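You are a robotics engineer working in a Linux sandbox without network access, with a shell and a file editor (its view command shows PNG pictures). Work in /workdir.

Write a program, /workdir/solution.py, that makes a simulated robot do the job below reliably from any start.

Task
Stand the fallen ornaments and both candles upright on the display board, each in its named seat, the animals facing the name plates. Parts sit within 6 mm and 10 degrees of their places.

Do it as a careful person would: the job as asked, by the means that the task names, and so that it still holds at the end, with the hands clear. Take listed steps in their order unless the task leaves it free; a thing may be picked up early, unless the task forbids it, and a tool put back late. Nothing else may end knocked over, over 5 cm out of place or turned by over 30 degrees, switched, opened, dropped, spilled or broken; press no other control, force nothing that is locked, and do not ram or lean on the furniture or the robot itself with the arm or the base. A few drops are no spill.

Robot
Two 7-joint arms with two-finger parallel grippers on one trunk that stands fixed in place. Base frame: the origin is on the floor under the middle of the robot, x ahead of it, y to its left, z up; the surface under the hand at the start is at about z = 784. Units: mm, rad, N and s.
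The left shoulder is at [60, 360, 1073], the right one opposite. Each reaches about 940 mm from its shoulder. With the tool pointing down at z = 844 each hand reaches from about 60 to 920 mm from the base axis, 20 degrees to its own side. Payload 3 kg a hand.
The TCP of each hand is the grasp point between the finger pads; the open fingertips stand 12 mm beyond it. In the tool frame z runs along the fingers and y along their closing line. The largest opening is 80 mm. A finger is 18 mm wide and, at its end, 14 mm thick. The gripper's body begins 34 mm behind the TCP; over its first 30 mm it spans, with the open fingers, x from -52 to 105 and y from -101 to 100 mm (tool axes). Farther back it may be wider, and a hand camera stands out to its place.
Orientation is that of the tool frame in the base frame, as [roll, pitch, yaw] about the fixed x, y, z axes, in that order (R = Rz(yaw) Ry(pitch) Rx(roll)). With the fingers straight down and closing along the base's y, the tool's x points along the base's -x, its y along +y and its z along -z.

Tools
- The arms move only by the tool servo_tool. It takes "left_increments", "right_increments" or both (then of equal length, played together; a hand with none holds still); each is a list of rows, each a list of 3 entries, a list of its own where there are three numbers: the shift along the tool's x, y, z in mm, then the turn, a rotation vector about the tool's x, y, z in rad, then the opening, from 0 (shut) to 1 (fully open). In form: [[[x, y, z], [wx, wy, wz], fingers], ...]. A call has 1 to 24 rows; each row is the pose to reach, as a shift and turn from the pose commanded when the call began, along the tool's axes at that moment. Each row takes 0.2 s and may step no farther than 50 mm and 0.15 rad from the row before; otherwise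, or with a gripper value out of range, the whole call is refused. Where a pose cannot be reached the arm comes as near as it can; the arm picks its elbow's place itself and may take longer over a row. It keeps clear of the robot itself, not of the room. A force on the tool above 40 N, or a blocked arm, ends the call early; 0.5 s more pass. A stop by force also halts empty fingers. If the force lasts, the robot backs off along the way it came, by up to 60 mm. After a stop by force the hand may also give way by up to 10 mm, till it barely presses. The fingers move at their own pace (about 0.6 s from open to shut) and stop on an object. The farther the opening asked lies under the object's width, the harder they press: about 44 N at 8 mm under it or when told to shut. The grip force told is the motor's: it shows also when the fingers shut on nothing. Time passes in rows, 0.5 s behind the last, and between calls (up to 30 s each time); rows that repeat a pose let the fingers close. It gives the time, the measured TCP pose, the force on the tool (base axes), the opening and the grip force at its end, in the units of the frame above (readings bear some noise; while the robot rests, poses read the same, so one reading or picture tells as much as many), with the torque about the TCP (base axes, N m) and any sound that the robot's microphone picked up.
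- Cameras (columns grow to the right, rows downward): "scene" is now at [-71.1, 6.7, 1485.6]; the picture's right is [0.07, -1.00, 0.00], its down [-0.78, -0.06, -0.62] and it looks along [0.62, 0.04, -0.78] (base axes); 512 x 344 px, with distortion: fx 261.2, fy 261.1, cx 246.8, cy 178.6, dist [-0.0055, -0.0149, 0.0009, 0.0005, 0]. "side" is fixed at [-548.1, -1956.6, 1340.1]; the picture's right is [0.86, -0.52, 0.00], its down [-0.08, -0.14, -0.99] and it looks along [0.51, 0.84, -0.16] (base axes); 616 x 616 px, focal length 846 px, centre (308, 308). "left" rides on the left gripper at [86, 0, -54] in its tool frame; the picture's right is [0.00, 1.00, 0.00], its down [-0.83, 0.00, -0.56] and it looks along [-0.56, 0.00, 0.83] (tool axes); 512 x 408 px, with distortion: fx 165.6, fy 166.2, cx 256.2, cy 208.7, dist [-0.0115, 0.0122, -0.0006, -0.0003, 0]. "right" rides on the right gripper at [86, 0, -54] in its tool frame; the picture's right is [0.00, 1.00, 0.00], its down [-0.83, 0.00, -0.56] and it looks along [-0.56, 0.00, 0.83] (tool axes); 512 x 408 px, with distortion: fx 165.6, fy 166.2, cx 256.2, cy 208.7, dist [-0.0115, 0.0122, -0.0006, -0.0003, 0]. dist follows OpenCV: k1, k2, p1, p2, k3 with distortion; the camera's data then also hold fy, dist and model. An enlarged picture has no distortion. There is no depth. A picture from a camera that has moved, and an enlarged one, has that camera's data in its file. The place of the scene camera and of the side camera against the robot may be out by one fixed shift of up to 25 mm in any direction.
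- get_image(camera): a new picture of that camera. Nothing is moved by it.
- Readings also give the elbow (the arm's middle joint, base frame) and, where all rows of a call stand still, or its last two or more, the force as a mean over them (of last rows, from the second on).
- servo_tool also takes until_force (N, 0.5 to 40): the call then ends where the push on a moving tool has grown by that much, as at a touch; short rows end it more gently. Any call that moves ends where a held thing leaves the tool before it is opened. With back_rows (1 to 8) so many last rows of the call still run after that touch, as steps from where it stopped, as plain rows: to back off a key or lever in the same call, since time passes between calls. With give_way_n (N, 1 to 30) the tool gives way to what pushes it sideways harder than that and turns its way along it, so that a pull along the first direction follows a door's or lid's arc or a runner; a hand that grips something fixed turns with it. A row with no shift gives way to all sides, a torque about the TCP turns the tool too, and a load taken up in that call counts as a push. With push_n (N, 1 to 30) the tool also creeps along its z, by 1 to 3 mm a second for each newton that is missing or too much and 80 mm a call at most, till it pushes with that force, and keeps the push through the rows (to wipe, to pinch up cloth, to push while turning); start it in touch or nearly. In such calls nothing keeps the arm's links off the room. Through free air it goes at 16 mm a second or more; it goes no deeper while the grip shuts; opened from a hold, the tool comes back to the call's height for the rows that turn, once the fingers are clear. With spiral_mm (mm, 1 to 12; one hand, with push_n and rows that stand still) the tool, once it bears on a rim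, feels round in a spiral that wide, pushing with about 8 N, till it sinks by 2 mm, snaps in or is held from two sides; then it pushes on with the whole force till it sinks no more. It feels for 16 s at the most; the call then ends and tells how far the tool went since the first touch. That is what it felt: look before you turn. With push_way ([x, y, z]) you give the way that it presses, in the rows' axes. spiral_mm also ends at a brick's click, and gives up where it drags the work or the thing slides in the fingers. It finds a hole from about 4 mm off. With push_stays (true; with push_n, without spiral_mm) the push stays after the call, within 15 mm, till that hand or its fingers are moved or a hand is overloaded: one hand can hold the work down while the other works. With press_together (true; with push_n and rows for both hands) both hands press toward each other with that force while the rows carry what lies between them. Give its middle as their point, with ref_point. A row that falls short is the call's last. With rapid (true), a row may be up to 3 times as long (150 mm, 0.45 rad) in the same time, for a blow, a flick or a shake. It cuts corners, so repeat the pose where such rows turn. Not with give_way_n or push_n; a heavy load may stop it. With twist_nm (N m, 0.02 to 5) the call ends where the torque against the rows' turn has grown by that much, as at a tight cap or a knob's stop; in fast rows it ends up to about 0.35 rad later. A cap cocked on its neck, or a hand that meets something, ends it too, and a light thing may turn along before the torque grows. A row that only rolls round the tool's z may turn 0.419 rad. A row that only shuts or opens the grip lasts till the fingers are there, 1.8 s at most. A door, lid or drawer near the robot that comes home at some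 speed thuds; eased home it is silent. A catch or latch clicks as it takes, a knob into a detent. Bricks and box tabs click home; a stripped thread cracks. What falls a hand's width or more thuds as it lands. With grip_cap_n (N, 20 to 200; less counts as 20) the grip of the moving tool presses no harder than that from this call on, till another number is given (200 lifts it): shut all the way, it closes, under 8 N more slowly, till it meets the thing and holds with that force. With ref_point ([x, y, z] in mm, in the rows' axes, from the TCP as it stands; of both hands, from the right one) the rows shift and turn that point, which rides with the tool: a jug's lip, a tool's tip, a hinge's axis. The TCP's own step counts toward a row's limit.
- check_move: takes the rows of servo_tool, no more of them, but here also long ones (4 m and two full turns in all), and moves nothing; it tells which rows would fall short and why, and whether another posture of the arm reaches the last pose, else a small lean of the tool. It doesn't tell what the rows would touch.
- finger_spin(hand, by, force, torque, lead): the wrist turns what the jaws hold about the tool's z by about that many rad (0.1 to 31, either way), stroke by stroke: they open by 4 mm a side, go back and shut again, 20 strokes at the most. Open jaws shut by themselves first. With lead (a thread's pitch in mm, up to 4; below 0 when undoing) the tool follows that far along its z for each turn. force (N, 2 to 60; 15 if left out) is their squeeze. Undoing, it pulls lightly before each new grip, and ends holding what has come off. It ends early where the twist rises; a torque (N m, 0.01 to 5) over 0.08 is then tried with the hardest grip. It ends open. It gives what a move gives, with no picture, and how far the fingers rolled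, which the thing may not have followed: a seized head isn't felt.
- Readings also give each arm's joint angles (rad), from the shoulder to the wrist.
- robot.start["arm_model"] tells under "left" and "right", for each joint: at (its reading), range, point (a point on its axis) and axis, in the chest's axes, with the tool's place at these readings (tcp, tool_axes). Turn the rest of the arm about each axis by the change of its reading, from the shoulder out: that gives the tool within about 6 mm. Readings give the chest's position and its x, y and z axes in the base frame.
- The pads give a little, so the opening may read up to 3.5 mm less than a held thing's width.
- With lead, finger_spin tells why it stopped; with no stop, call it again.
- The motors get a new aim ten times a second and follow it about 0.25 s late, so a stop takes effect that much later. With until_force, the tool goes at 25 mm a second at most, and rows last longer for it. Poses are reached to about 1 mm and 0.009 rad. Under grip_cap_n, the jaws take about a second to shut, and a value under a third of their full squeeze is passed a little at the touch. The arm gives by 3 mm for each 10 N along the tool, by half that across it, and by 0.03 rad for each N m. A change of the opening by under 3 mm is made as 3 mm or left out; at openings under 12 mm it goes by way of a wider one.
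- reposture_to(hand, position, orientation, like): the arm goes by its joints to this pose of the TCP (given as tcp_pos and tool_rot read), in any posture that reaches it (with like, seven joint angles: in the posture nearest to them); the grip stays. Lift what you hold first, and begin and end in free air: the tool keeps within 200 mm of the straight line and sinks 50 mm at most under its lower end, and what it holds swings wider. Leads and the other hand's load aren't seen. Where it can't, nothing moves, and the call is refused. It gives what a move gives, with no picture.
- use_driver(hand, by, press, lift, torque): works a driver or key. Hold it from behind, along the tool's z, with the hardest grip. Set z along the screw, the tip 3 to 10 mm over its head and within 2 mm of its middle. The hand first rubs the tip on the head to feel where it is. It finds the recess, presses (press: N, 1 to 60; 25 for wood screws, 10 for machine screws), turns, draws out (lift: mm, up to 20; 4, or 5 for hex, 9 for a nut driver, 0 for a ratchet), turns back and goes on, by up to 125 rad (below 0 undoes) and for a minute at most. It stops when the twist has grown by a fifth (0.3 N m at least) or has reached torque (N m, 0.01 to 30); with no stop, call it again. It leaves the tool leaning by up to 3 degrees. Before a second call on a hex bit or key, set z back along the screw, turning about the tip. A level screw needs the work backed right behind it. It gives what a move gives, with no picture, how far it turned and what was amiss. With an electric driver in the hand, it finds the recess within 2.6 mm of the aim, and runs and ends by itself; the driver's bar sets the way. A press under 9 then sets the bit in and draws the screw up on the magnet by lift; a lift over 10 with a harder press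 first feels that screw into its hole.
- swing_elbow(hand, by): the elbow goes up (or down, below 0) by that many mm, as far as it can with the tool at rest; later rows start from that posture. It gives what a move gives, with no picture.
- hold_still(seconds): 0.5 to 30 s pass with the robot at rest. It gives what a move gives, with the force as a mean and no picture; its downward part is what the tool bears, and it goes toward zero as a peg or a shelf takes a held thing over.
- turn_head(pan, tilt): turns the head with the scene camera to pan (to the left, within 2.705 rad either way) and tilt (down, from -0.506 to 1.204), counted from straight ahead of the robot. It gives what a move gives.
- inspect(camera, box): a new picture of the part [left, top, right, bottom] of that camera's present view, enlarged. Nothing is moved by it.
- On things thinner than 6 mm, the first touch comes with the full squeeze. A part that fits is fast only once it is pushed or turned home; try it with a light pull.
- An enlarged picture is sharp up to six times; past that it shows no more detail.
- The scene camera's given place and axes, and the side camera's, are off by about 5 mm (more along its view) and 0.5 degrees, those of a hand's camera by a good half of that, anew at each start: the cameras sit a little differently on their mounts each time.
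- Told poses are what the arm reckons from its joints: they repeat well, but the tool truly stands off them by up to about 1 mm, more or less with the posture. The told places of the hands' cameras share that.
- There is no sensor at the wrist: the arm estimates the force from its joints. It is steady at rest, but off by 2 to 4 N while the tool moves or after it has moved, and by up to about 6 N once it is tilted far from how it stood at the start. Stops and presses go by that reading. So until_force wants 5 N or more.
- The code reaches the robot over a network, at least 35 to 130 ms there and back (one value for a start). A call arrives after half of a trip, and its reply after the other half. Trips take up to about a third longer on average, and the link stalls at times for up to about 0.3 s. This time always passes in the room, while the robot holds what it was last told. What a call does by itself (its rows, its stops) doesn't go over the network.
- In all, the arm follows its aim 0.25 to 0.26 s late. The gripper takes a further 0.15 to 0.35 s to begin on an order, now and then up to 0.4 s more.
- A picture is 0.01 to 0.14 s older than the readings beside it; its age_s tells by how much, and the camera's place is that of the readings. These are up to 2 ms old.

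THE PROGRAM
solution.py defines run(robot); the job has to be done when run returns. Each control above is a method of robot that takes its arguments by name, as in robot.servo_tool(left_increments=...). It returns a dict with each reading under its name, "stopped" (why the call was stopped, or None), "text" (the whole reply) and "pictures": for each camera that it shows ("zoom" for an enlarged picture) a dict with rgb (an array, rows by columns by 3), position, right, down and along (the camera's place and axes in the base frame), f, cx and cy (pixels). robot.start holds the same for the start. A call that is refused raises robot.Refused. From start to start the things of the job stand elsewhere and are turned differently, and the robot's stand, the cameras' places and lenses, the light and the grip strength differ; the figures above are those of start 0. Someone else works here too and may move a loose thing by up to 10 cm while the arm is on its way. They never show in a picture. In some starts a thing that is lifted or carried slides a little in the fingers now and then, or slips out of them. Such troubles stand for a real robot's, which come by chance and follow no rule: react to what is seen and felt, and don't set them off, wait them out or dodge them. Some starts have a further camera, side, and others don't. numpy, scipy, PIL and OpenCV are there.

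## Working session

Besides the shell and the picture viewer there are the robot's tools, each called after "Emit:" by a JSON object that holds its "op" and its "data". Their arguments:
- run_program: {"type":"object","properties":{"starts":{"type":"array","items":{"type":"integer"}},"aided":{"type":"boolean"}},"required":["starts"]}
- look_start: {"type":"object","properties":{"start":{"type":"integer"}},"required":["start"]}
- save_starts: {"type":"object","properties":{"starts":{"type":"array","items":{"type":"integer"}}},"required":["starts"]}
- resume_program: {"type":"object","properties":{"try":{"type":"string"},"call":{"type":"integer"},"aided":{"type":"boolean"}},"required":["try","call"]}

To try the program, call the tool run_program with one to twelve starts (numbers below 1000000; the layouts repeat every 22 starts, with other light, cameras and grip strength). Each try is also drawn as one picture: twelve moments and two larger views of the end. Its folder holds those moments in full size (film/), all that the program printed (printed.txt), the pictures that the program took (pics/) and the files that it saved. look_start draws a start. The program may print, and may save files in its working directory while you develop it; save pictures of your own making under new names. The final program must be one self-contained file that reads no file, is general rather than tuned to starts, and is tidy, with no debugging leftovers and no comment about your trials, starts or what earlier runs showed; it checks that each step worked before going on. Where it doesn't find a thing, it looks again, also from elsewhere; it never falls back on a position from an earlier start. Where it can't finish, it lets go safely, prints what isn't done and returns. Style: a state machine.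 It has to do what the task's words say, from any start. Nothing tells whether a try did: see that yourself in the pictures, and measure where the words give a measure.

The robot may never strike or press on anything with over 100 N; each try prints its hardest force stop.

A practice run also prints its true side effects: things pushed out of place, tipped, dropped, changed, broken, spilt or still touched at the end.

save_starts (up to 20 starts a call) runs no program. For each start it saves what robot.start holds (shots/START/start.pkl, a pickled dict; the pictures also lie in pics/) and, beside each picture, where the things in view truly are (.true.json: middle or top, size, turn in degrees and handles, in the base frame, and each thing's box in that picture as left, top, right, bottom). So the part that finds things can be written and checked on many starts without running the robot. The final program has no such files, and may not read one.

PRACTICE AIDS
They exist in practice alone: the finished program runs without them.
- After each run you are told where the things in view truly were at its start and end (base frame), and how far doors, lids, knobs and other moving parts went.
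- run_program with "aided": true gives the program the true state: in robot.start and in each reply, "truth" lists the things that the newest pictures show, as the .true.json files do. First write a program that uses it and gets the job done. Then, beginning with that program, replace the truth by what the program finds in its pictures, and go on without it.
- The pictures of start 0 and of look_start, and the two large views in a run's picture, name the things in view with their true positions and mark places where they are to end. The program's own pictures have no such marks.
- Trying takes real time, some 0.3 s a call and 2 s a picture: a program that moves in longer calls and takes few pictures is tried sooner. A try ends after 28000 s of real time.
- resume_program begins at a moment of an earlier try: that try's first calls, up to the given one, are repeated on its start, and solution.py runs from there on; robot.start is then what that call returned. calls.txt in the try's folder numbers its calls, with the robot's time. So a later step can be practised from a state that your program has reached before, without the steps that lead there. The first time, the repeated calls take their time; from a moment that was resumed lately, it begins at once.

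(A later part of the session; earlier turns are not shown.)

```bash
paste /tmp/o1 /tmp/o2
```

```text
start0:159 [0.83 0.59] [ 5. -2.  3.] good 9 best bad 0.52	start0:159 [0.79 0.57] [ 1. -1.  1.] good 11 best bad 0.52
start0:161 [0.79 0.57] [ 3. -2.  3.] good 6 best bad 0.54	start0:161 [0.83 0.6 ] [ 1. -3.  4.] good 8 best bad 0.53
start0:163 [0.83 0.63] [ 2. -2.  2.] good 6 best bad 0.66	start0:163 [0.83 0.62] [ 1. -1.  1.] good 9 best bad 0.54
start0:171 [0.73 0.38] [-2.  1.  1.] good 4 best bad 0.5	start0:171 [0.72 0.56] [-9. 18.  6.] good 5 best bad 0.64
start0:173 [0.49 0.81] [ 0.  1. -1.] good 5 best bad 0.58	start0:173 [0.54 0.81] [-0.  1. -1.] good 6 best bad 0.62
start0:175 [0.53 0.82] [ 1.  1. -1.] good 6 best bad 0.55	start0:175 [0.57 0.82] [ 1.  1. -1.] good 5 best bad 0.59
start0:177 [0.64 0.8 ] [ 1.  1. -1.] good 8 best bad 0.54	start0:177 [0.68 0.8 ] [ 1.  1. -1.] good 9 best bad 0.57
start0:179 [0.57 0.84] [-0.  1. -1.] good 7 best bad 0.62	start0:179 [0.6  0.82] [ 1.  1. -1.] good 7 best bad 0.61
start0:181 [0.45 0.77] [ 5.  2. -0.] good 11 best bad 0.46	start0:181 [0.43 0.79] [ 3.  1. -1.] good 12 best bad 0.55
start1:197 [0.58 0.58] [ 5. 14.  4.] good 8 best bad 0.58	start1:197 [0.57 0.55] [-4. 16.  3.] good 6 best bad 0.56
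start1:199 [0.53 0.81] [-0.  2. -0.] good 7 best bad 0.57	start1:199 [0.57 0.83] [1. 2. 0.] good 9 best bad 0.58
start1:201 [0.5  0.81] [ 0.  1. -1.] good 7 best bad 0.57	start1:201 [0.52 0.82] [-1.  1. -2.] good 9 best bad 0.54
start1:203 [0.54 0.79] [-0.  1.  0.] good 5 best bad 0.54	start1:203 [0.64 0.73] [-7.  1. -3.] good 6 best bad 0.67
start1:210 [0.56 0.82] [1. 1. 1.] good 4 best bad 0.59	start1:210 [0.6  0.85] [2. 0. 2.] good 7 best bad 0.65
start1:212 [0.46 0.7 ] [12. 10.  6.] good 2 best bad 0.58	start1:212 [0.6  0.63] [6. 1. 9.] good 1 best bad 0.62
start1:214 [0.6  0.66] [-5.  8. -2.] good 1 best bad 0.61	start1:214 [0.61 0.6 ] [-6.  2. -1.] good 2 best bad 0.55
start1:216 [0.54 0.82] [ 0.  2. -0.] good 4 best bad 0.58	start1:216 [0.53 0.86] [1. 2. 0.] good 5 best bad 0.65
start1:218 [0.57 0.81] [-0.  1. -1.] good 5 best bad 0.54	start1:218 [0.58 0.84] [ 0.  1. -0.] good 7 best bad 0.57
start1:220 [0.41 0.76] [-3.  2. -0.] good 4 best bad 0.43	start1:220 [0.44 0.79] [-2.  1.  1.] good 6 best bad 0.58
start13:179 [0.67 0.5 ] [-1. -1. -4.] good 2 best bad 0.47	start13:179 [0.65 0.55] [-1. -1. -5.] good 3 best bad 0.51
start13:181 [0.7  0.51] [-0. -1. -4.] good 3 best bad 0.51	start13:181 [0.65 0.55] [-2. -2. -6.] good 1 best bad 0.56
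start13:183 [0.62 0.58] [ 0.  1. -0.] good 8 best bad 0.47	start13:183 [0.63 0.61] [ 0.  0. -0.] good 9 best bad 0.41
start13:191 [0.71 0.51] [ 2. -0.  0.] good 7 best bad 0.52	start13:191 [0.72 0.54] [ 2. -1. -1.] good 10 best bad 0.51
start13:193 [0.35 0.73] [-1.  1. -1.] good 2 best bad 0.51	start13:193 [0.45 0.72] [ -3.  16. -37.] good 1 best bad 0.58
start13:195 [0.44 0.8 ] [-5.  2. -3.] good 1 best bad 0.57	start13:195 [0.51 0.8 ] [-3.  2. -3.] good 2 best bad 0.58
start13:197 [0.51 0.78] [ 0. -1.  2.] good 9 best bad 0.6	start13:197 [0.58 0.86] [ 2. -1.  3.] good 8 best bad 0.57
start8:153 [0.73 0.6 ] [-2.  3.  1.] good 3 best bad 0.45	start8:153 [0.58 0.57] [-9.  4. -5.] good 1 best bad 0.57
2.299873930022138 3	2.676458228751233 8
```

```bash
cd /workdir && cat > /tmp/pf5.py <<'EOF'
src=open('/tmp/pf4.py').read(); exec(src[:src.index('RUN,FULL=')])
ims=[]
for case in CASES:
    n,c,vs,bel,pads,scr,tr,off=case
    if n not in sys.argv[1:]: continue
    F=[]
    for k in range(30):
        g=pads@twist(rng.normal(0,1,6)*(6,1,5,.04,.12,.05)*(k>0))@inverse(pads)@bel
        f=fit(sh,g,vs,HELD_PLAY,scr,(8,6,4,3,2,1.5,1.2),pads); F.append((np.linalg.norm(apply(f,M)+off-tr['centre'])-30*np.mean([agreement(sh,f,v,scr) for v in vs]),f))
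    f=min(F,key=lambda a:a[0])[1]
    for v in vs:
        im=v.rgb[:,:,::-1].copy(); im=(255*(im/255.)**.7).astype(np.uint8)
        q,nn,m=visible_outline(sh,f,v,scr); u=v.pixels(q); lo,hi=np.maximum(u.min(0)-25,0).astype(int),np.minimum(u.max(0)+35,v.size).astype(int)
        slack=max(0.8,np.linalg.norm(q[0]-v.eye)/v.focal); o,cl=v.edges(q,nn,3*slack,m); g=np.minimum(1,1.5*cl)*np.exp(-.5*(o/slack)**2)
        print(n,g.mean().round(2),np.minimum(1,1.5*cl).mean().round(2),colour_match(sh,f,v,scr,-1))
        kk=min(700/(hi-lo)[0],420/(hi-lo)[1]); im=cv2.resize(im[lo[1]:hi[1],lo[0]:hi[0]],None,fx=kk,fy=kk,interpolation=cv2.INTER_CUBIC)
        for w,gg,cc in zip((u-lo+.5)*kk-.5,g,cl): cv2.circle(im,tuple(np.clip(w*8,-9999,9999).astype(int)),8,(0,255,0) if gg>.6 else (255,0,0) if cc<.4 else (0,0,255),-1,cv2.LINE_AA,3)
        ims.append(np.pad(im,((0,421-im.shape[0]),(0,701-im.shape[1]),(0,0))))
cv2.imwrite('/workdir/viz/m.png',np.vstack([np.hstack(ims[i:i+2]) for i in range(0,len(ims),2)]))
EOF
tools/run.sh /tmp/pf5.py start0:175 start13:193 start1:197
```

```text
start0:175 0.61 0.91 0.7249641
start0:175 0.75 0.87 0.93378234
start1:197 0.48 0.66 0.94976723
start1:197 0.47 0.64 0.23496298
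start13:193 0.4 0.7 0.23610708
start13:193 0.56 0.81 0.95987016
```

View /workdir/viz/m.png

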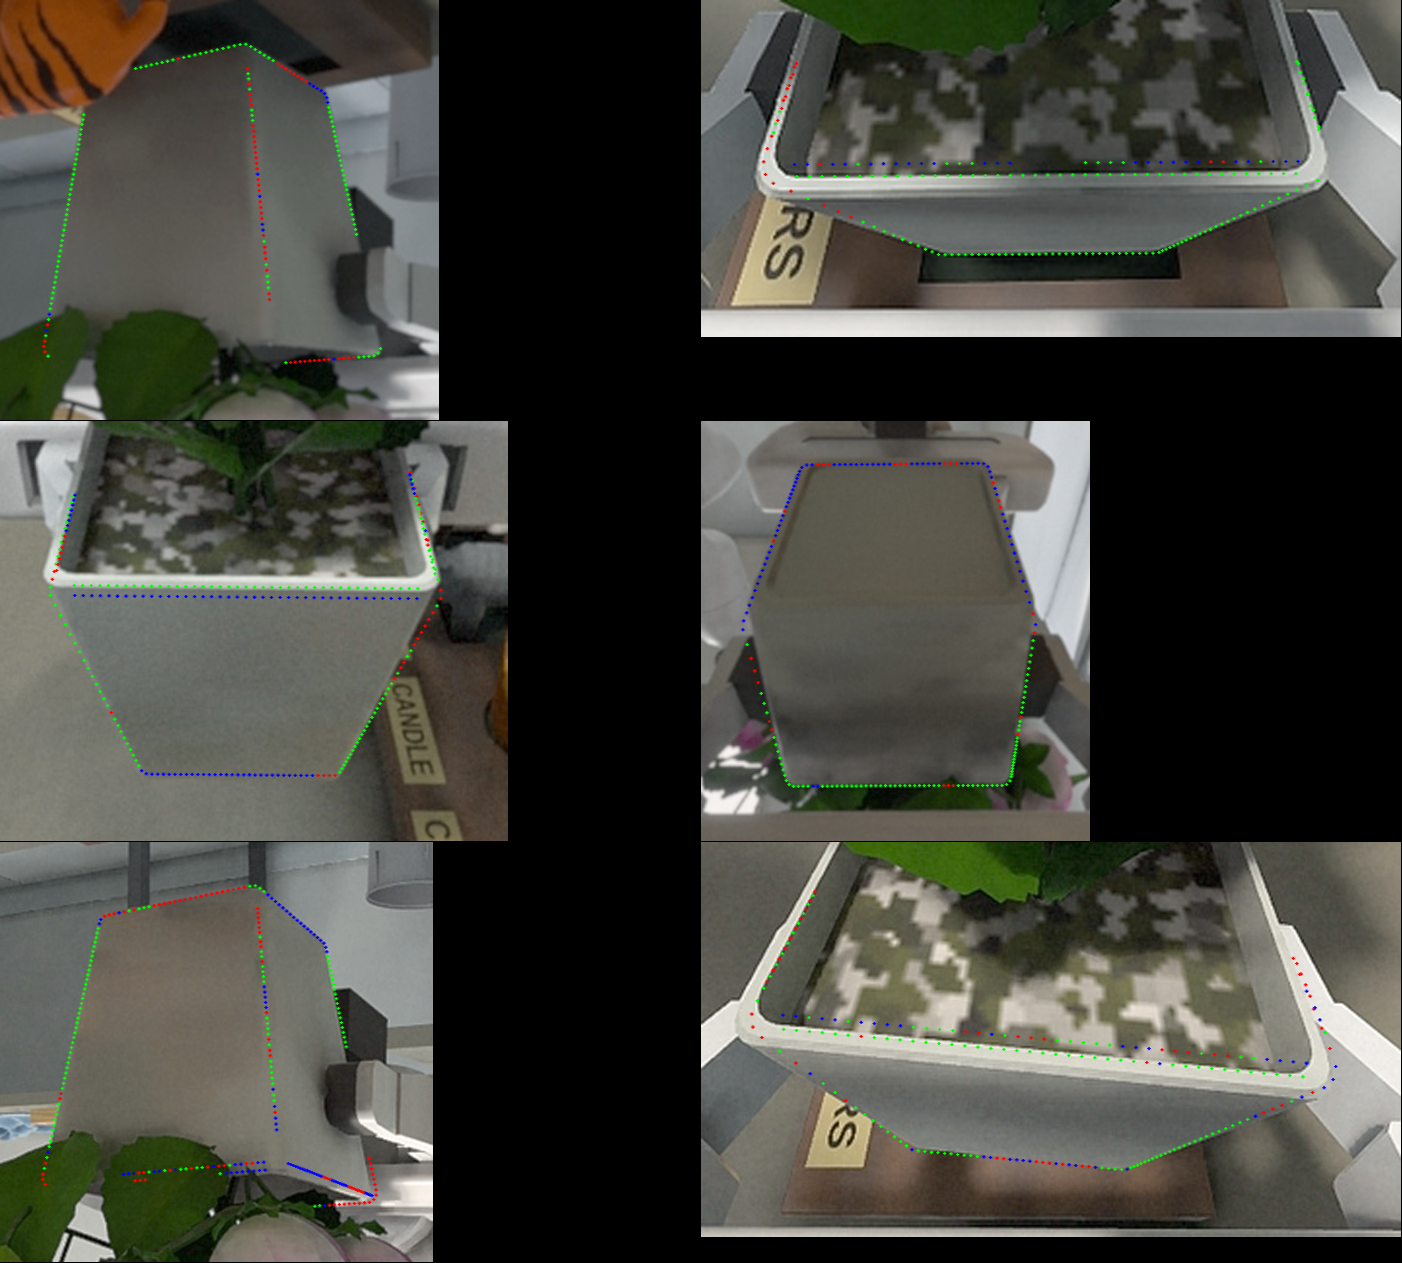

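```bash
cd /workdir && cat > /tmp/pf5.py <<'EOF'
src=open('/tmp/pf4.py').read(); exec(src[:src.index('RUN,FULL=')])
OUTWARD_MIXES['band']=(1,0,0); OUTWARD_MIXES['band2']=(1,0,0)
def build(p):
    ro,zo,ri,zi,b,t,h=p
    side=[([(26.4,26.4,8),(33.9,33.9,72)],[X,Y],"corner"),([(ro,-31,zo),(ro,31,zo)],[X,Z],"band"),([(ri,30,zi),(ri,-30,zi)],[Z],"band2")]
    cr=[(ends @ turn(Z, yaw), faces @ turn(Z, yaw), kind) for yaw in range(0, 360, 90) for ends, faces, kind in side]
    return Shape([("white", SQUARE, [(b, 0, 2.5, 2.5), (t, 0, h, 3.0)])],"leaf",((0,0),),[],folds=4,creases=cr,foliage=[tuple(x) for x in SHAPES['flowers'].foliage])
p=np.array([35.5,81,33.2,81.6,24.3,33.1,78.6]); sh=build(p); FR=[]
for case in CASES:
    n,c,vs,bel,pads,scr,tr,off=case; F=[]
    for k in range(16):
        g=pads@twist(rng.normal(0,1,6)*(6,1,5,.04,.12,.05)*(k>0))@inverse(pads)@bel
        f=fit(sh,g,vs,HELD_PLAY,scr,(8,6,4,3,2,1.5,1.2),pads); F.append((np.linalg.norm(apply(f,M)+off-tr['centre'])-60*np.mean([agreement(sh,f,v,scr) for v in vs]),f))
    FR.append(min(F,key=lambda a:a[0])[1])
def total(p,upd=False):
    sh=build(p); s=[]
    for k,(case,f) in enumerate(zip(CASES,FR)):
        n,c,vs,bel,pads,scr,tr,off=case
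        f=fit(sh,f,vs,HELD_PLAY,scr,(2,1.5,1.2),pads); s.append(np.mean([agreement(sh,f,v,scr) for v in vs]))
        if upd: FR[k]=f
    return np.mean(s)
best=total(p,True); print(p,best)
for step in (0.6,0.4,0.25):
    for j in range(7):
        for sg in (1,-1):
            while True:
                q=p.copy(); q[j]+=sg*step; s=total(q)
                if s>best+.0005: p=q; best=max(s,total(p,True))
                else: break
    print(p,best,flush=True)
sh=build(p)
for case,f in zip(CASES,FR):
    n,c,vs,bel,pads,scr,tr,off=case; print(n,np.array([agreement(sh,f,v,scr) for v in vs]),round(math.acos(f[2,2])/DEG,1),tr['tilt'],apply(inverse(f),tr['centre']-off).round(0))
EOF
tools/run.sh /tmp/pf5.py
```

```text
[35.5 81.  33.2 81.6 24.3 33.1 78.6] 0.6628379049158442
[35.5 81.  33.8 82.8 24.3 33.1 78.6] 0.6765846794844913
[35.5 81.  33.8 82.8 24.3 33.1 78.6] 0.6765846794844913
[35.5  81.   33.8  82.55 24.3  33.1  78.6 ] 0.6771643174584114
start0:159 [0.82 0.56] 83.0 84 [-46. -39. 164.]
start0:161 [0.8  0.53] 83.6 84 [-46. -41. 164.]
start0:163 [0.82 0.62] 83.3 83 [-46. -41. 164.]
start0:171 [0.82 0.51] 59.3 60 [-49. -41. 162.]
start0:173 [0.53 0.88] 1.2 1 [-50. -40. 164.]
start0:175 [0.58 0.92] 3.9 4 [-51. -41. 165.]
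start0:177 [0.67 0.88] 5.2 4 [-51. -39. 163.]
start0:179 [0.62 0.91] 3.1 3 [-51. -41. 164.]
start0:181 [0.56 0.86] 3.8 3 [-52. -39. 163.]
start1:197 [0.8  0.36] 10.1 9 [-48. -41. 161.]
start1:199 [0.63 0.88] 0.5 0 [-50. -41. 163.]
start1:201 [0.62 0.86] 1.4 1 [-50. -40. 165.]
start1:203 [0.57 0.89] 6.8 7 [-51. -40. 163.]
start1:210 [0.6  0.57] 6.2 6 [-51. -40. 161.]
start1:212 [0.42 0.75] 6.5 11 [-44. -57. 159.]
start1:214 [0.48 0.72] 10.5 7 [-46. -43. 152.]
start1:216 [0.56 0.86] 4.7 5 [-50. -41. 163.]
start1:218 [0.65 0.91] 3.5 4 [-51. -40. 164.]
start1:220 [0.6 0.9] 3.3 3 [-52. -39. 163.]
start13:179 [0.61 0.51] 83.2 81 [-54. -41. 161.]
start13:181 [0.57 0.53] 81.9 79 [-54. -41. 161.]
start13:183 [0.61 0.58] 83.5 84 [-48. -41. 163.]
start13:191 [0.87 0.5 ] 59.6 60 [-47. -41. 165.]
start13:193 [0.39 0.83] 5.9 6 [-51. -40. 164.]
start13:195 [0.58 0.9 ] 6.3 6 [-51. -40. 164.]
start13:197 [0.51 0.89] 1.1 0 [-52. -39. 162.]
start8:153 [0.71 0.51] 7.2 7 [-47. -41. 161.]
```

```bash
cd /workdir && PYTHONPATH=tools python3 - <<'EOF'
from sub import *
sub('src/50_camera.py','"band": (-1, 0, 0)','"band": (1, 0, 0)')
sub('src/35_shapes.py','([(35.6, -31, 80), (35.6, 31, 80)], [X, Z], "band"), ([(34.8, 31, 81.8), (34.8, -31, 81.8)], [Z], "band")]','([(35.5, -31, 81), (35.5, 31, 81)], [X, Z], "band"), ([(33.8, 30, 82.4), (33.8, -30, 82.4)], [Z], "band")]')
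between('src/54_finder.py','def fit_held(',None,'''def fit_held(shape, believed, pads, views, screens):
    """The pose of a held thing in two views, from the side and along the fingers. A far slide needs better proof."""
    def tried(guess, reaches=NEAR_SEARCH):
        frame = fit(shape, guess, views, HELD_PLAY, screens, reaches, pads)
        score = np.average([agreement(shape, frame, view, screens) for view in views], weights=(1 if shape.leafy else 2, 1))
        return score - np.dot(difference(believed, frame, gripped), (0.003, 0.0015)), frame

    def slipped(across, along, swing):
        return pads @ pose(turn(Y, swing), (across, 0, along)) @ inverse(pads) @ believed

    def best():
        return max(found, key=lambda one: one[0])

    gripped = apply(inverse(believed), pads[:3, 3])
    found = [(0.33, believed), tried(believed), tried(believed, WIDE_SEARCH)]
    if best()[0] < GOOD and abs(unit(views[0].eye - pads[:3, 3]) @ pads[:3, 1]) > 0.3:
        frames = [slipped(0, 0, swing) for swing in range(-40, 41, 8)]
        found += [tried(guess) for guess in best_matches(views[0], shape, frames, gripped, pads[:3, 1], screens, 3)]
    if best()[0] < GOOD:
        found += [tried(slipped(*slip), (8, *NEAR_SEARCH)) for slip in itertools.product((0, 8, -8), (0, 6, -6), (0, 9, -9))]
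    found.append(tried(best()[1]))
    return best()[1]
''')
EOF
sed -i 's/M=np.array(\[-47.6,-41.7,162.6\])/M=np.array([-50.2,-40.3,163.5])/' /tmp/potfit.py /tmp/pf4.py; tools/run.sh /tmp/potfit.py | cut -d']' -f3-
```

```text
 [0.84 0.58]  tilt 82.3 84 mid err [ 3. -2.  5.]
 [0.8  0.56]  tilt 82.7 84 mid err [ 1. -2.  6.]
 [0.82 0.61]  tilt 83.5 83 mid err [-1. -1.  4.]
 [0.8  0.53]  tilt 58.9 60 mid err [-1.  1.  3.]
 [0.52 0.91] [ 2.8  0.1 44.6  0.1  1.2  0.9] tilt 1.2 1 mid err [-0. -0. -1.]
 [0.63 0.92] [-0.1  0.5 13.8  0.4  3.9  0.1] tilt 4.0 4 mid err [ 1. -1. -1.]
 [0.65 0.9 ] [-1.1  1.5  1.4  1.4  4.7  0.2] tilt 5.0 4 mid err [-0. -1. -1.]
 [0.62 0.92] [ 1.6  1.5 13.5  2.5  1.9  1.5] tilt 3.2 3 mid err [ 1. -1. -0.]
 [0.58 0.88] [1.6 1.  0.6 1.7 1.5 1.7] tilt 2.3 3 mid err [ 1. -2.  0.]
 [0.55 0.67]  tilt 3.4 9 mid err [ 2. 16.  4.]
 [0.62 0.88] [ 4.2 -0.7 44.9 -0.5  0.1  0.2] tilt 0.5 0 mid err [1. 0. 1.]
 [0.61 0.87] [ 1.7 -0.5 13.3 -0.4  1.4  0.6] tilt 1.4 1 mid err [ 0. -0. -1.]
 [0.58 0.89] [-2.2  1.3  3.7  1.1  6.7  0.4] tilt 6.8 7 mid err [ 0. -1.  1.]
 [0.59 0.68] [-4.8 -0.8 46.5 -0.5  5.7  0. ] tilt 5.7 6 mid err [-0. -0.  2.]
 [0.52 0.79]  tilt 10.9 11 mid err [22. 10. 12.]
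 [0.71 0.61]  tilt 7.1 7 mid err [-2.  1.  1.]
 [0.55 0.86] [ 0.5  0.5 43.2  0.1  4.7  0.5] tilt 4.7 5 mid err [-0.  0.  0.]
 [0.65 0.9 ] [ 2.6 -1.5 12.2 -0.2  3.6  0.3] tilt 3.5 4 mid err [-0. -0. -0.]
 [0.6 0.9] [1.6 0.7 1.8 1.4 3.  1.2] tilt 3.3 3 mid err [-1. -1.  1.]
 [0.71 0.49]  tilt 81.7 81 mid err [ 0. -2. -0.]
 [0.73 0.51]  tilt 78.8 79 mid err [ 2. -2.  1.]
 [0.62 0.58]  tilt 83.5 84 mid err [ 1. -1.  3.]
 [0.81 0.5 ]  tilt 59.5 60 mid err [-2.  2.  0.]
 [0.4  0.82] [10.9 -1.4 52.7 -2.3 -5.4 -3.3] tilt 5.9 6 mid err [-0. -1. -1.]
 [0.58 0.89] [ 2.4 -3.3 23.2 -6.1  1.5  1.1] tilt 6.3 6 mid err [-1. -1. -1.]
 [0.66 0.83] [-0.5  0.6  1.9  0.7  1.   0.5] tilt 1.3 0 mid err [-1. -2.  3.]
 [0.66 0.54]  tilt 8.6 7 mid err [-2.  1.  3.]
```

```bash
cd /workdir && PYTHONPATH=tools python3 - <<'EOF'
from sub import *
sub('src/54_finder.py','leaves[None]).mean()) if len(leaves) else otherwise','leaves[None]).mean()) if len(leaves) > 12 else otherwise')
EOF
tools/run.sh /tmp/potfit.py | cut -d']' -f3-
cat > /tmp/smallfit.py <<'EOF'
E={}
for run in ('026_start0','026_start1','026_start13','026_start8'):
    d=load_rec(run); V=d['views']
    idx=[i for i,r in enumerate(V) if r.get('fitted',('flowers',))[0]!='flowers']
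    for i in idx[::2]:
        name,old=V[i]['fitted']; sh=SHAPES[name]
        c=cell_at(d,i); vs=[d['view'](i),d['view'](i+1)]; h=V[i+1]['cam']; tool=V[i]['hands'][h][0]; bel=V[i]['hands'][h][4]
        t=time.time(); scr=c.screens(); f=fit_held(sh,bel,backed(tool,-3),vs,scr); t=time.time()-t
        df=difference(f,old); a=np.array([agreement(sh,f,v,scr) for v in vs])
        if df[0]>1.5 or (df[1]>3 and name!='candle') or t>.6: print(run[4:],i,name,np.array(df),a,np.array([agreement(sh,old,v,scr) for v in vs]),round(t,1))
EOF
tools/run.sh /tmp/smallfit.py
```

```text
 [0.75 0.58]  tilt 82.3 84 mid err [ 3. -2.  5.]
 [0.7  0.56]  tilt 82.7 84 mid err [ 1. -2.  6.]
 [0.75 0.61]  tilt 83.2 83 mid err [-0. -1.  4.]
 [0.7  0.53]  tilt 58.9 60 mid err [-1.  1.  3.]
 [0.54 0.89] [ 2.8  0.1 44.6  0.1  1.2  0.9] tilt 1.2 1 mid err [-0. -0. -1.]
 [0.7  0.91] [-0.1  0.5 13.8  0.4  3.9  0.1] tilt 4.0 4 mid err [ 1. -1. -1.]
 [0.68 0.89] [-1.1  1.5  1.4  1.4  4.7  0.2] tilt 5.0 4 mid err [-0. -1. -1.]
 [0.63 0.9 ] [ 1.6  1.5 13.5  2.5  1.9  1.5] tilt 3.2 3 mid err [ 1. -1. -0.]
 [0.59 0.84] [1.3 1.8 2.  2.5 1.7 1.5] tilt 3.0 3 mid err [ 0. -2.  1.]
 [0.69 0.5 ]  tilt 10.3 9 mid err [1. 1. 4.]
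 [0.68 0.84] [ 4.2 -0.7 44.9 -0.5  0.1  0.2] tilt 0.5 0 mid err [1. 0. 1.]
 [0.63 0.85] [ 1.7 -0.5 13.3 -0.4  1.4  0.6] tilt 1.4 1 mid err [ 0. -0. -1.]
 [0.63 0.86] [-2.2  1.3  3.7  1.1  6.7  0.4] tilt 6.8 7 mid err [ 0. -1.  1.]
 [0.65 0.63] [-4.8 -0.8 46.5 -0.5  5.7  0. ] tilt 5.7 6 mid err [-0. -0.  2.]
 [0.31 0.68]  tilt 5.2 11 mid err [12. 12.  0.]
 [0.59 0.41]  tilt 7.1 7 mid err [-2.  1.  1.]
 [0.59 0.81] [ 0.5  0.5 43.2  0.1  4.7  0.5] tilt 4.7 5 mid err [-0.  0.  0.]
 [0.69 0.87] [ 2.6 -1.5 12.2 -0.2  3.6  0.3] tilt 3.5 4 mid err [-0. -0. -0.]
 [0.61 0.87] [1.6 0.8 1.9 1.4 3.1 1.2] tilt 3.3 3 mid err [-1. -1.  1.]
 [0.84 0.49]  tilt 81.7 81 mid err [ 0. -2. -0.]
 [0.75 0.51]  tilt 80.6 79 mid err [ 0. -2. -1.]
 [0.76 0.58]  tilt 83.5 84 mid err [ 1. -1.  3.]
 [0.71 0.5 ]  tilt 59.5 60 mid err [-2.  2.  0.]
 [0.61 0.74] [10.9 -1.4 52.7 -2.3 -5.4 -3.3] tilt 5.9 6 mid err [-0. -1. -1.]
 [0.63 0.86] [ 2.4 -3.3 23.2 -6.1  1.5  1.1] tilt 6.3 6 mid err [-1. -1. -1.]
 [0.6  0.82] [-0.5  0.6  1.3  0.7  1.   0.4] tilt 1.2 0 mid err [-1. -2.  2.]
 [0.61 0.54]  tilt 8.6 7 mid err [-2.  1.  3.]
start0 76 spray [ 4.05 11.54] [0.51 0.53] [0.38 0.65] 3.7
start0 78 spray [1.67 5.82] [0.49 0.54] [0.39 0.65] 4.0
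start0 80 spray [1.82 3.72] [0.6  0.58] [0.46 0.7 ] 4.0
start0 88 spray [0.21 0.3 ] [0.73 0.68] [0.71 0.66] 4.1
start0 96 spray [3.57 3.98] [0.85 0.77] [0.78 0.7 ] 0.3
start0 108 candle [0.39 0.21] [0.51 0.79] [0.49 0.74] 3.3
start0 120 tiger [2.57 2.47] [0.72 0.77] [0.84 0.  ] 4.2
start0 145 candle [0.96 0.5 ] [0.67 0.81] [0.58 0.81] 3.3
start0 151 candle [1.47 5.74] [0.64 0.68] [0.5 0.7] 3.3
start1 45 lion [0.82 0.71] [0.66 0.79] [0.58 0.77] 3.9
start1 61 spray [3.27 3.01] [0.56 0.59] [0.65 0.45] 3.3
start1 63 spray [5.87 3.42] [0.78 0.32] [0.78 0.25] 3.4
start1 65 spray [1.86 1.85] [0.8 0. ] [0.79 0.  ] 2.7
start1 67 spray [6.36 4.31] [0.79 0.31] [0.76 0.  ] 2.7
start1 69 spray [0. 0.] [0. 0.] [0. 0.] 2.4
start1 79 spray [1.87 1.65] [0.7  0.77] [0.62 0.66] 0.8
start1 83 spray [4.16 6.86] [0.53 0.67] [0.62 0.5 ] 3.3
start1 97 candle [0.84 1.5 ] [0.69 0.78] [0.71 0.72] 3.3
start1 107 candle [0.2  0.36] [0.63 0.87] [0.63 0.85] 3.4
start1 113 candle [0.56 0.21] [0.69 0.65] [0.54 0.62] 3.2
start1 149 rhino [1.62 1.76] [0.65 0.68] [0.63 0.63] 3.8
start13 42 panda [0.27 0.85] [0.64 0.68] [0.57 0.68] 3.9
start13 84 spray [3.16 4.61] [0.79 0.46] [0.64 0.7 ] 3.4
start13 86 spray [1.74 5.22] [0.66 0.62] [0.57 0.74] 3.3
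start13 88 spray [0.93 2.68] [0.68 0.65] [0.61 0.74] 3.3
start13 100 spray [0.12 0.22] [0.48 0.85] [0.47 0.82] 3.2
start13 119 candle [0.51 1.07] [0.75 0.77] [0.73 0.8 ] 0.6
start13 131 candle [1.68 6.95] [0.52 0.75] [0.4  0.64] 3.2
start8 45 lion [0.03 0.05] [0.69 0.75] [0.69 0.76] 0.9
start8 61 spray [0.58 0.46] [0.51 0.47] [0.58 0.53] 3.5
start8 63 spray [2.27 1.36] [0.64 0.5 ] [0.61 0.51] 3.5
start8 65 spray [0.59 0.38] [0.68 0.57] [0.66 0.57] 3.5
start8 75 spray [0.37 0.32] [0.62 0.83] [0.65 0.79] 3.4
start8 79 spray [2.04 1.43] [0.59 0.69] [0.57 0.63] 3.4
start8 93 candle [1.02 2.48] [0.64 0.68] [0.56 0.69] 3.4
start8 103 candle [0.18 0.57] [0.63 0.88] [0.61 0.87] 3.6
start8 227 candle [1.15 3.94] [0.76 0.6 ] [0.75 0.6 ] 3.4
start8 229 candle [1.21 2.08] [0.74 0.59] [0.72 0.58] 3.5
start8 231 candle [1.06 1.2 ] [0.72 0.58] [0.7  0.55] 3.6
start8 233 candle [0.48 0.47] [0.73 0.59] [0.74 0.59] 3.5
start8 235 candle [1.04 1.91] [0.75 0.58] [0.7  0.57] 3.4
start8 237 candle [1.32 2.56] [0.8  0.59] [0.71 0.55] 3.5
start8 239 candle [0.36 0.88] [0.74 0.6 ] [0.72 0.59] 3.5
start8 241 candle [0.62 0.81] [0.74 0.57] [0.72 0.58] 3.6
start8 243 candle [0.45 1.  ] [0.72 0.57] [0.69 0.56] 3.7
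start8 245 candle [0.82 1.07] [0.74 0.58] [0.74 0.57] 4.1
start8 247 candle [2.22 3.96] [0.77 0.54] [0.69 0.58] 4.2
start8 249 candle [0.83 0.85] [0.71 0.6 ] [0.72 0.57] 4.1
start8 251 candle [0.4  0.72] [0.7  0.56] [0.7  0.56] 4.0
start8 253 candle [3.51 2.44] [0.73 0.54] [0.69 0.59] 4.1
start8 255 candle [0.69 0.82] [0.7  0.62] [0.71 0.59] 4.1
start8 257 candle [0.75 1.3 ] [0.74 0.59] [0.72 0.59] 4.1
start8 259 candle [0.56 0.99] [0.74 0.61] [0.74 0.56] 3.8
start8 261 candle [1.01 1.35] [0.77 0.59] [0.74 0.56] 3.6
start8 263 candle [1.09 1.73] [0.76 0.6 ] [0.7  0.57] 0.7
start8 265 candle [0.32 0.92] [0.74 0.6 ] [0.71 0.59] 4.1
start8 267 candle [0.93 0.58] [0.75 0.57] [0.77 0.56] 3.8
start8 269 candle [1.98 3.42] [0.81 0.59] [0.72 0.6 ] 3.5
start8 271 candle [1.41 1.4 ] [0.71 0.56] [0.71 0.57] 3.7
start8 273 candle [1.15 2.6 ] [0.82 0.61] [0.72 0.59] 3.8
start8 275 candle [1.33 1.06] [0.75 0.6 ] [0.73 0.58] 3.6
start8 277 candle [0.2  0.63] [0.73 0.58] [0.7 0.6] 3.7
start8 279 candle [1.23 1.22] [0.78 0.6 ] [0.74 0.63] 0.8
start8 281 candle [1.34 3.01] [0.74 0.56] [0.69 0.57] 3.6
start8 283 candle [0.92 0.88] [0.77 0.6 ] [0.75 0.56] 0.7
start8 285 candle [0.29 0.65] [0.75 0.6 ] [0.71 0.57] 3.7
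start8 287 candle [0.42 0.44] [0.75 0.59] [0.74 0.56] 3.6
start8 289 candle [0.73 0.99] [0.74 0.6 ] [0.72 0.58] 3.6
start8 291 candle [0.76 1.19] [0.75 0.58] [0.72 0.56] 3.8
start8 293 candle [1.36 2.81] [0.79 0.57] [0.72 0.57] 3.4
start8 295 candle [1.22 2.67] [0.74 0.57] [0.71 0.56] 3.4
start8 297 candle [1.52 1.57] [0.74 0.58] [0.71 0.57] 3.5
start8 299 candle [0.82 0.9 ] [0.77 0.61] [0.74 0.56] 3.6
start8 303 candle [0.31 0.69] [0.73 0.58] [0.72 0.57] 3.6
start8 305 candle [1.93 1.93] [0.78 0.57] [0.74 0.62] 0.7
start8 307 candle [3.14 4.62] [0.8  0.53] [0.72 0.57] 0.7
start8 309 candle [0.85 1.16] [0.76 0.56] [0.73 0.56] 3.6
start8 311 candle [0.13 0.32] [0.74 0.59] [0.73 0.59] 3.7
start8 313 candle [1.42 1.52] [0.73 0.56] [0.71 0.56] 3.8
start8 315 candle [1.06 1.11] [0.77 0.58] [0.75 0.57] 3.8
start8 317 candle [0.37 0.56] [0.72 0.58] [0.73 0.57] 3.5
start8 319 candle [0.55 0.69] [0.73 0.57] [0.71 0.59] 3.5
start8 321 candle [0.53 0.82] [0.72 0.56] [0.69 0.53] 3.7
start8 323 candle [0.16 0.37] [0.75 0.58] [0.73 0.58] 3.8
start8 325 candle [0.6  1.58] [0.82 0.61] [0.74 0.6 ] 3.8
start8 327 candle [1.31 0.71] [0.74 0.55] [0.77 0.58] 3.6
start8 329 candle [0.66 1.05] [0.76 0.57] [0.71 0.55] 3.6
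start8 331 candle [3.22 3.45] [0.76 0.54] [0.72 0.59] 3.7
start8 333 candle [0.32 0.43] [0.8  0.58] [0.81 0.57] 0.7
start8 335 candle [0.7  0.91] [0.78 0.58] [0.83 0.55] 0.8
start8 337 candle [1.37 1.86] [0.76 0.56] [0.7  0.55] 3.7
start8 339 candle [1.01 1.  ] [0.74 0.55] [0.71 0.54] 3.7
start8 341 candle [2.13 2.03] [0.75 0.61] [0.73 0.56] 3.7
start8 343 candle [0.25 0.55] [0.73 0.58] [0.72 0.58] 3.8
start8 345 candle [0.23 0.46] [0.73 0.57] [0.74 0.56] 3.6
start8 347 candle [0.83 2.23] [0.81 0.57] [0.71 0.56] 3.7
start8 349 candle [0.34 0.46] [0.74 0.6 ] [0.72 0.59] 3.9
start8 351 candle [2.48 2.3 ] [0.75 0.57] [0.73 0.53] 4.2
start8 353 candle [1.  2.1] [0.81 0.59] [0.73 0.59] 0.8
start8 355 candle [0.37 0.66] [0.73 0.55] [0.72 0.57] 4.1
start8 357 candle [1.02 1.04] [0.74 0.58] [0.74 0.57] 4.0
start8 359 candle [0.79 0.92] [0.8  0.59] [0.82 0.58] 0.8
start8 361 candle [1.98 4.47] [0.83 0.49] [0.73 0.56] 0.8
start8 363 candle [0.16 0.35] [0.73 0.58] [0.72 0.58] 3.8
start8 365 candle [0.94 0.56] [0.81 0.5 ] [0.71 0.56] 4.3
start8 367 candle [0.14 0.41] [0.74 0.57] [0.74 0.57] 3.8
start8 369 candle [0.54 0.66] [0.74 0.58] [0.73 0.56] 4.2
start8 371 candle [0.15 0.13] [0.69 0.57] [0.7  0.57] 3.8
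start8 373 candle [0.76 0.6 ] [0.72 0.55] [0.74 0.56] 4.1
start8 375 candle [0.1  0.15] [0.71 0.58] [0.71 0.57] 3.8
start8 377 candle [0.29 1.4 ] [0.78 0.54] [0.72 0.54] 4.2
start8 379 candle [0.3  0.48] [0.71 0.57] [0.71 0.56] 4.5
start8 381 candle [0.45 0.36] [0.74 0.55] [0.73 0.56] 4.0
start8 383 candle [1.75 2.12] [0.78 0.52] [0.63 0.51] 4.2
start8 385 candle [1.24 1.93] [0.64 0.58] [0.63 0.49] 4.0
start8 387 candle [2.34 1.49] [0.76 0.44] [0.67 0.57] 4.4
```

```bash
cd /workdir && cat > /tmp/smallfit.py <<'EOF'
NM={'spray':'spray','candle':'gold candle'}
for run in sys.argv[1:]:
    d=load_rec(run); V=d['views']
    idx=[i for i,r in enumerate(V) if r.get('fitted',('flowers',))[0] in('spray','tiger') and i<220]
    for i in idx[::2]:
        name,old=V[i]['fitted']; sh=SHAPES[name]
        c=cell_at(d,i); vs=[d['view'](i),d['view'](i+1)]; h=V[i+1]['cam']; tool=V[i]['hands'][h][0]; bel=V[i]['hands'][h][4]
        scr=c.screens(); f=fit_held(sh,bel,backed(tool,-3),vs,scr)
        df=difference(f,old); a=np.array([agreement(sh,f,v,scr) for v in vs]); off=np.array([518,round((c.board[1,3]-5)/10)*10+5,801])-c.board[:3,3]
        T=[t for t in V[i+1]['truth'] if name in t['name']]
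        if T and (df[0]>1 or df[1]>2): 
            tr=T[0]; print(run[4:],i,V[i]['tag'][:5],V[i]['cam'],np.array(df),a,'tilt',*[round(math.acos(min(1,x[2,2]))/DEG,1) for x in (f,old)],tr['tilt'],*[(apply(x,sh.centre)+off-tr['centre']).round(0) for x in (f,old)])
EOF
(tools/run.sh /tmp/smallfit.py 026_start0 026_start13 > /tmp/o1 & tools/run.sh /tmp/smallfit.py 026_start1 026_start8 >/tmp/o2; wait); cat /tmp/o1 /tmp/o2
```

```text
start0 76 place right [ 4.05 11.54] [0.51 0.53] tilt 1.6 1.2 0 [-0.  1.  1.] [-2.  0. -0.]
start0 78 place right [1.67 5.82] [0.49 0.54] tilt 0.7 0.5 1 [-0.  1. -0.] [-1.  1. -1.]
start0 80 place right [1.82 3.72] [0.6  0.58] tilt 1.8 0.1 2 [-2.  1. -1.] [-2.  1. -1.]
start0 96 place right [3.57 3.98] [0.85 0.77] tilt 1.5 0.7 1 [-0.  1.  2.] [1. 2. 0.]
start0 120 place right [2.57 2.47] [0.72 0.77] tilt 2.7 0.6 0 [-1. -0. -0.] [-0. -1.  1.]
start13 84 place right [3.16 4.61] [0.79 0.46] tilt 1.0 0.5 0 [ 0. -0.  2.] [-1. -1. -0.]
start13 86 place right [1.74 5.22] [0.66 0.62] tilt 1.5 0.3 1 [-1.  0. -1.] [-1.  0. -1.]
start13 88 place right [0.93 2.68] [0.68 0.65] tilt 1.1 0.4 1 [-0.  0. -1.] [-1.  0. -1.]
start1 61 place right [3.27 3.01] [0.56 0.59] tilt 3.0 1.2 1 [-3.  0. -2.] [-3.  1. -2.]
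start1 63 place right [5.87 3.42] [0.78 0.32] tilt 2.6 4.8 1 [-2.  2.  0.] [-4.  3. -2.]
start1 65 place right [1.86 1.85] [0.8 0. ] tilt 0.7 1.3 6 [-5.  2. -4.] [-4.  2. -3.]
start1 67 place right [6.36 4.31] [0.79 0.31] tilt 3.0 1.1 5 [-2.  0. -1.] [-4.  2. -3.]
start1 79 place right [1.87 1.65] [0.7  0.77] tilt 1.4 2.0 1 [ 1. -1.  2.] [ 1. -0.  3.]
start1 83 place right [4.16 6.86] [0.53 0.67] tilt 0.5 6.5 0 [1. 1. 1.] [1. 3. 1.]
start8 63 place right [2.27 1.36] [0.64 0.5 ] tilt 0.3 1.6 1 [-2.  2. -3.] [-3.  1. -3.]
start8 77 place right [1.19 1.29] [0.75 0.71] tilt 1.6 0.8 0 [1. 1. 2.] [1. 1. 1.]
start8 79 place right [2.04 1.43] [0.59 0.69] tilt 0.9 0.5 1 [1. 2. 3.] [1. 2. 1.]
```

```bash
cd /workdir && PYTHONPATH=tools python3 - <<'EOF'
from sub import *
sub('src/54_finder.py','''    if best()[0] < GOOD:
        found += [tried(slipped(*slip), (8, *NEAR_SEARCH)) for slip in itertools.product((0, 8, -8), (0, 6, -6), (0, 9, -9))]
    found.append(tried(best()[1]))
''','''    if best()[0] < (GOOD if shape.leafy else DOUBTFUL):
        found += [tried(slipped(*slip), (8, *NEAR_SEARCH)) for slip in itertools.product((0, 8, -8), (0, 6, -6), (0, 9, -9))]
        found.append(tried(best()[1]))
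''')
EOF
(tools/run.sh /tmp/smallfit.py 026_start0 026_start13 > /tmp/o1 & tools/run.sh /tmp/smallfit.py 026_start1 026_start8 >/tmp/o2; wait); cat /tmp/o1 /tmp/o2
cat > /tmp/bs.py <<'EOF'
for run in sys.argv[1:]:
    d=load_rec(run); V=d['views']; out=[]
    for i,r in enumerate(V):
        if r['cam']=='scene' and r['tag'].startswith('survey') and (i==0 or not V[i-1]['tag'].startswith('survey')):
            c=cell_at(d,i); v=d['view'](i); v.camera.cell=c
            b,m=calibrate(c.board,[v],SLIDING_PLAY,FIXED,c.screens()); b2,s=match_board(v,c.board,110,range(-20,21,2),3)
            print(run[4:],i,round(m,2),six(inverse(c.board)@b)[[0,1,5]],round(s,2),six(inverse(c.board)@b2)[[0,1,5]])
EOF
tools/run.sh /tmp/bs.py 026_start0 026_start8 | head -40
```

```text
start0 80 place right [1.23 1.65] [0.48 0.66] tilt 0.9 0.1 2 [-2.  1. -1.] [-2.  1. -1.]
start0 96 place right [3.57 3.98] [0.85 0.77] tilt 1.5 0.7 1 [-0.  1.  2.] [1. 2. 0.]
start1 61 place right [1.04 0.7 ] [0.59 0.39] tilt 0.6 1.2 1 [-3.  2. -2.] [-3.  1. -2.]
start1 63 place right [2.28 4.99] [0.75 0.  ] tilt 3.8 4.8 1 [-4.  1. -2.] [-4.  3. -2.]
start1 65 place right [2.1  1.52] [0.79 0.  ] tilt 1.0 1.3 6 [-5.  2. -4.] [-4.  2. -3.]
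start1 79 place right [1.87 1.65] [0.7  0.77] tilt 1.4 2.0 1 [ 1. -1.  2.] [ 1. -0.  3.]
start1 83 place right [4.15 6.87] [0.52 0.67] tilt 0.6 6.5 0 [1. 1. 1.] [1. 3. 1.]
start8 61 place right [1.27 1.06] [0.53 0.41] tilt 0.9 1.8 0 [-3.  1. -2.] [-3.  1. -2.]
start8 63 place right [1.8  1.08] [0.62 0.48] tilt 0.5 1.6 1 [-2.  2. -3.] [-3.  1. -3.]
start8 77 place right [1.19 1.29] [0.75 0.71] tilt 1.6 0.8 0 [1. 1. 2.] [1. 1. 1.]
start8 79 place right [2.04 1.43] [0.59 0.69] tilt 0.9 0.5 1 [1. 2. 3.] [1. 2. 1.]
start0 15 0.87 [ 0.59 -0.27 -0.03] 0.89 [-3.  0. -0.]
start0 30 0.86 [ 0.64 -0.36 -0.04] 0.89 [-3.  0. -0.]
start0 44 0.84 [ 0.47 -0.19 -0.03] 0.88 [-3.  0. -0.]
start0 58 0.84 [ 0.8  -0.34 -0.08] 0.85 [-3.  0. -0.]
start0 72 0.79 [ 0.83 -0.29 -0.07] 0.78 [-3.  0. -0.]
start0 84 0.8 [ 0.74 -0.25 -0.07] 0.78 [-3.  0. -0.]
start0 100 0.73 [ 0.54 -0.1  -0.12] 0.76 [-3.  0. -0.]
start0 112 0.72 [ 0.8  -0.29 -0.1 ] 0.63 [-3.  0. -0.]
start0 128 0.64 [ 0.66 -0.23 -0.1 ] 0.5 [-3.  6. -0.]
start0 134 0.68 [ 0.72 -0.3  -0.09] 0.5 [-3.  6. -0.]
start0 140 0.66 [ 0.6  -0.34 -0.12] 0.5 [-3.  6. -0.]
start0 155 0.62 [ 0.88 -0.32 -0.11] 0.48 [-6. 27. -0.]
start0 167 0.63 [ 1.03 -0.2  -0.12] 0.48 [-6. 27. -0.]
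start0 185 0.6 [ 0.59 -0.13 -0.07] 0.45 [-9. 30. -0.]
start0 191 0.6 [ 0.53 -0.19 -0.08] 0.45 [-9. 30. -0.]
start8 15 0.82 [ 0.62 -0.28 -0.02] 0.88 [-3.  0. -0.]
start8 39 0.81 [ 0.57 -0.27 -0.03] 0.87 [-3.  0. -0.]
start8 55 0.76 [ 0.56 -0.34 -0.02] 0.81 [-3.  0. -0.]
start8 69 0.77 [ 0.38 -0.2  -0.02] 0.81 [-3.  0. -0.]
start8 83 0.77 [ 0.79 -0.29 -0.07] 0.79 [-3.  0. -0.]
start8 97 0.74 [ 0.91 -0.24 -0.09] 0.67 [-3.  0. -0.]
start8 113 0.68 [ 0.91 -0.34 -0.08] 0.6 [-6.  0. -0.]
start8 121 0.68 [ 0.89 -0.4  -0.11] 0.6 [-6.  0. -0.]
start8 135 0.62 [ 0.63 -0.34 -0.12] 0.58 [-6.  0. -0.]
start8 149 0.57 [ 0.67 -0.31 -0.12] 0.53 [-6. 30. -0.]
start8 179 0.4 [-2.94  1.13 -0.52] 0.49 [-109.44   23.87  -20.  ]
start8 212 0.11 [ 2.78  1.34 -0.03] 0.32 [ 17.7  -81.45 -18.  ]
start8 391 0.29 [-4.82  2.42 -0.55] 0.31 [-15. -81.  -0.]
start8 403 0.29 [-3.29  2.19 -0.95] 0.31 [ 79.96 -25.91 -20.  ]
start8 415 0.38 [-5.94  2.89 -0.62] 0.32 [ 79.19 -19.25 -20.  ]
start8 425 0.39 [-5.87  2.76 -0.68] 0.32 [ 79.19 -19.25 -20.  ]
start8 435 0.39 [-5.09  2.79 -0.53] 0.32 [ 79.19 -19.25 -20.  ]
```

```bash
cd /workdir && PYTHONPATH=tools python3 - <<'EOF'
from sub import *
sub('src/52_board.py','def match_board(view, near, reach, yaws, cell_size):','def match_board(view, near, reach, yaws, cell_size, screens=()):')
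sub('src/52_board.py','seen = view.inside(points).astype(np.float32)','seen = (view.sees(points, screens) if screens else view.inside(points)).astype(np.float32)')
sub('src/64_survey.py','range(-20, 21, 2), 3)[0]','range(-20, 21, 2), 4, screens)[0]')
EOF
cat > /tmp/bs.py <<'EOF'
for run in sys.argv[1:]:
    d=load_rec(run); V=d['views']; out=[]
    for i,r in enumerate(V):
        if i>120 and r['cam']=='scene' and r['tag'].startswith('survey') and (i==0 or not V[i-1]['tag'].startswith('survey')):
            c=cell_at(d,i); v=d['view'](i); v.camera.cell=c; t=time.time()
            b,m=calibrate(c.board,[v],SLIDING_PLAY,FIXED,c.screens()); b2,s=match_board(v,c.board,110,range(-20,21,2),4,c.screens()); t=time.time()-t
            b3,m3=calibrate(b2,[v],SLIDING_PLAY,FIXED,c.screens())
            tr=[t for t in r['truth'] if 'board' in t['name']][0]
            print(run[4:],i,round(m,2),six(inverse(c.board)@b)[[0,1,5]],round(s,2),six(inverse(c.board)@b2)[[0,1,5]],round(m3,2),six(b3)[[0,1,5]],tr['centre'],tr['yaw'],round(t,1))
EOF
tools/run.sh /tmp/bs.py 026_start0 026_start8 | head -40
```

```text
Traceback (most recent call last):
  File "/tmp/all_4385.py", line 2436, in <module>
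    tr=[t for t in r['truth'] if 'board' in t['name']][0]
       ~~~~~~~~~~~~~~~~~~~~~~~~~~~~~~~~~~~~~~~~~~~~~~~^^^
IndexError: list index out of range
```

```bash
cd /workdir && sed -i "s/tr=\[t for t in r\['truth'\] if 'board' in t\['name'\]\]\[0\]/tr=([t for t in r['truth'] if 'board' in t['name']]+[dict(centre=0,yaw=0)])[0]/" /tmp/bs.py; tools/run.sh /tmp/bs.py 026_start0 026_start8 | head -40; tail -5 runs/026_start8/printed.txt; ls runs/026_start8
```

```text
start0 128 0.64 [ 0.66 -0.23 -0.1 ] 0.83 [-4. -4. -0.] 0.63 [517.15 -35.15  -0.02] 0 0 4.5
start0 134 0.68 [ 0.73 -0.3  -0.09] 0.83 [-4. -4. -0.] 0.68 [517.5  -35.25  -0.05] 0 0 4.3
start0 140 0.66 [ 0.6  -0.34 -0.12] 0.83 [-4. -4. -0.] 0.67 [517.37 -35.29  -0.07] 0 0 4.5
start0 155 0.62 [ 0.88 -0.32 -0.11] 0.81 [-4. -4. -0.] 0.61 [514.98 -35.11   0.06] 0 0 4.0
start0 167 0.63 [ 1.03 -0.2  -0.12] 0.81 [-4. -4. -0.] 0.59 [515.43 -34.95   0.12] 0 0 4.1
start0 185 0.6 [ 0.59 -0.13 -0.07] 0.79 [-4. -4. -0.] 0.6 [514.47 -35.08  -0.04] 0 0 4.0
start0 191 0.6 [ 0.53 -0.19 -0.08] 0.75 [-4. -4. -0.] 0.61 [514.3  -35.1   -0.05] 0 0 4.1
start8 121 0.68 [ 0.89 -0.4  -0.11] 0.86 [-4. -0. -0.] 0.56 [518.    64.62  -0.09] 0 0 4.0
start8 135 0.62 [ 0.63 -0.34 -0.12] 0.86 [-4. -0. -0.] 0.6 [515.48  64.98   0.27] 0 0 4.2
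start8 149 0.57 [ 0.67 -0.31 -0.12] 0.84 [-4. -4. -0.] 0.52 [514.81  64.98   0.17] 0 0 4.0
start8 179 0.4 [-2.94  1.13 -0.52] 0.65 [ 53.82 -75.04  18.  ] 0.08 [570.58 -10.5   17.31] 0 0 4.2
start8 212 0.11 [ 2.6   1.35 -0.01] 0.72 [19.81 -2.78 -8.  ] 0.51 [515.5   65.94  -2.83] 0 0 4.2
start8 391 0.29 [-4.82  2.41 -0.55] 0.66 [ 7.96 -0.84 -6.  ] 0.68 [510.18  66.88  -1.72] 0 0 4.6
start8 403 0.28 [-3.26  2.16 -0.93] 0.76 [-11.99   0.42  -2.  ] 0.63 [508.04  67.13  -1.47] 0 0 4.3
start8 415 0.37 [-5.94  2.89 -0.62] 0.73 [-20.  -0.  -0.] 0.68 [505.57  67.63  -1.23] 0 0 4.5
start8 425 0.35 [-6.19  2.79 -0.61] 0.73 [-11.99   0.42  -2.  ] 0.71 [505.85  67.62  -1.25] 0 0 4.9
start8 435 0.38 [-5.2   2.81 -0.51] 0.73 [-20.  -0.  -0.] 0.68 [505.54  67.62  -1.25] 0 0 4.4
recover: the left hand fell short
recover: the left hand fell short
finish: the left hand fell short
finish: the left hand fell short
Not done: lion, candle, tiger, flowers
calls.txt
film
film.png
log.txt
pics
printed.txt
rec.pkl
solution.py
```

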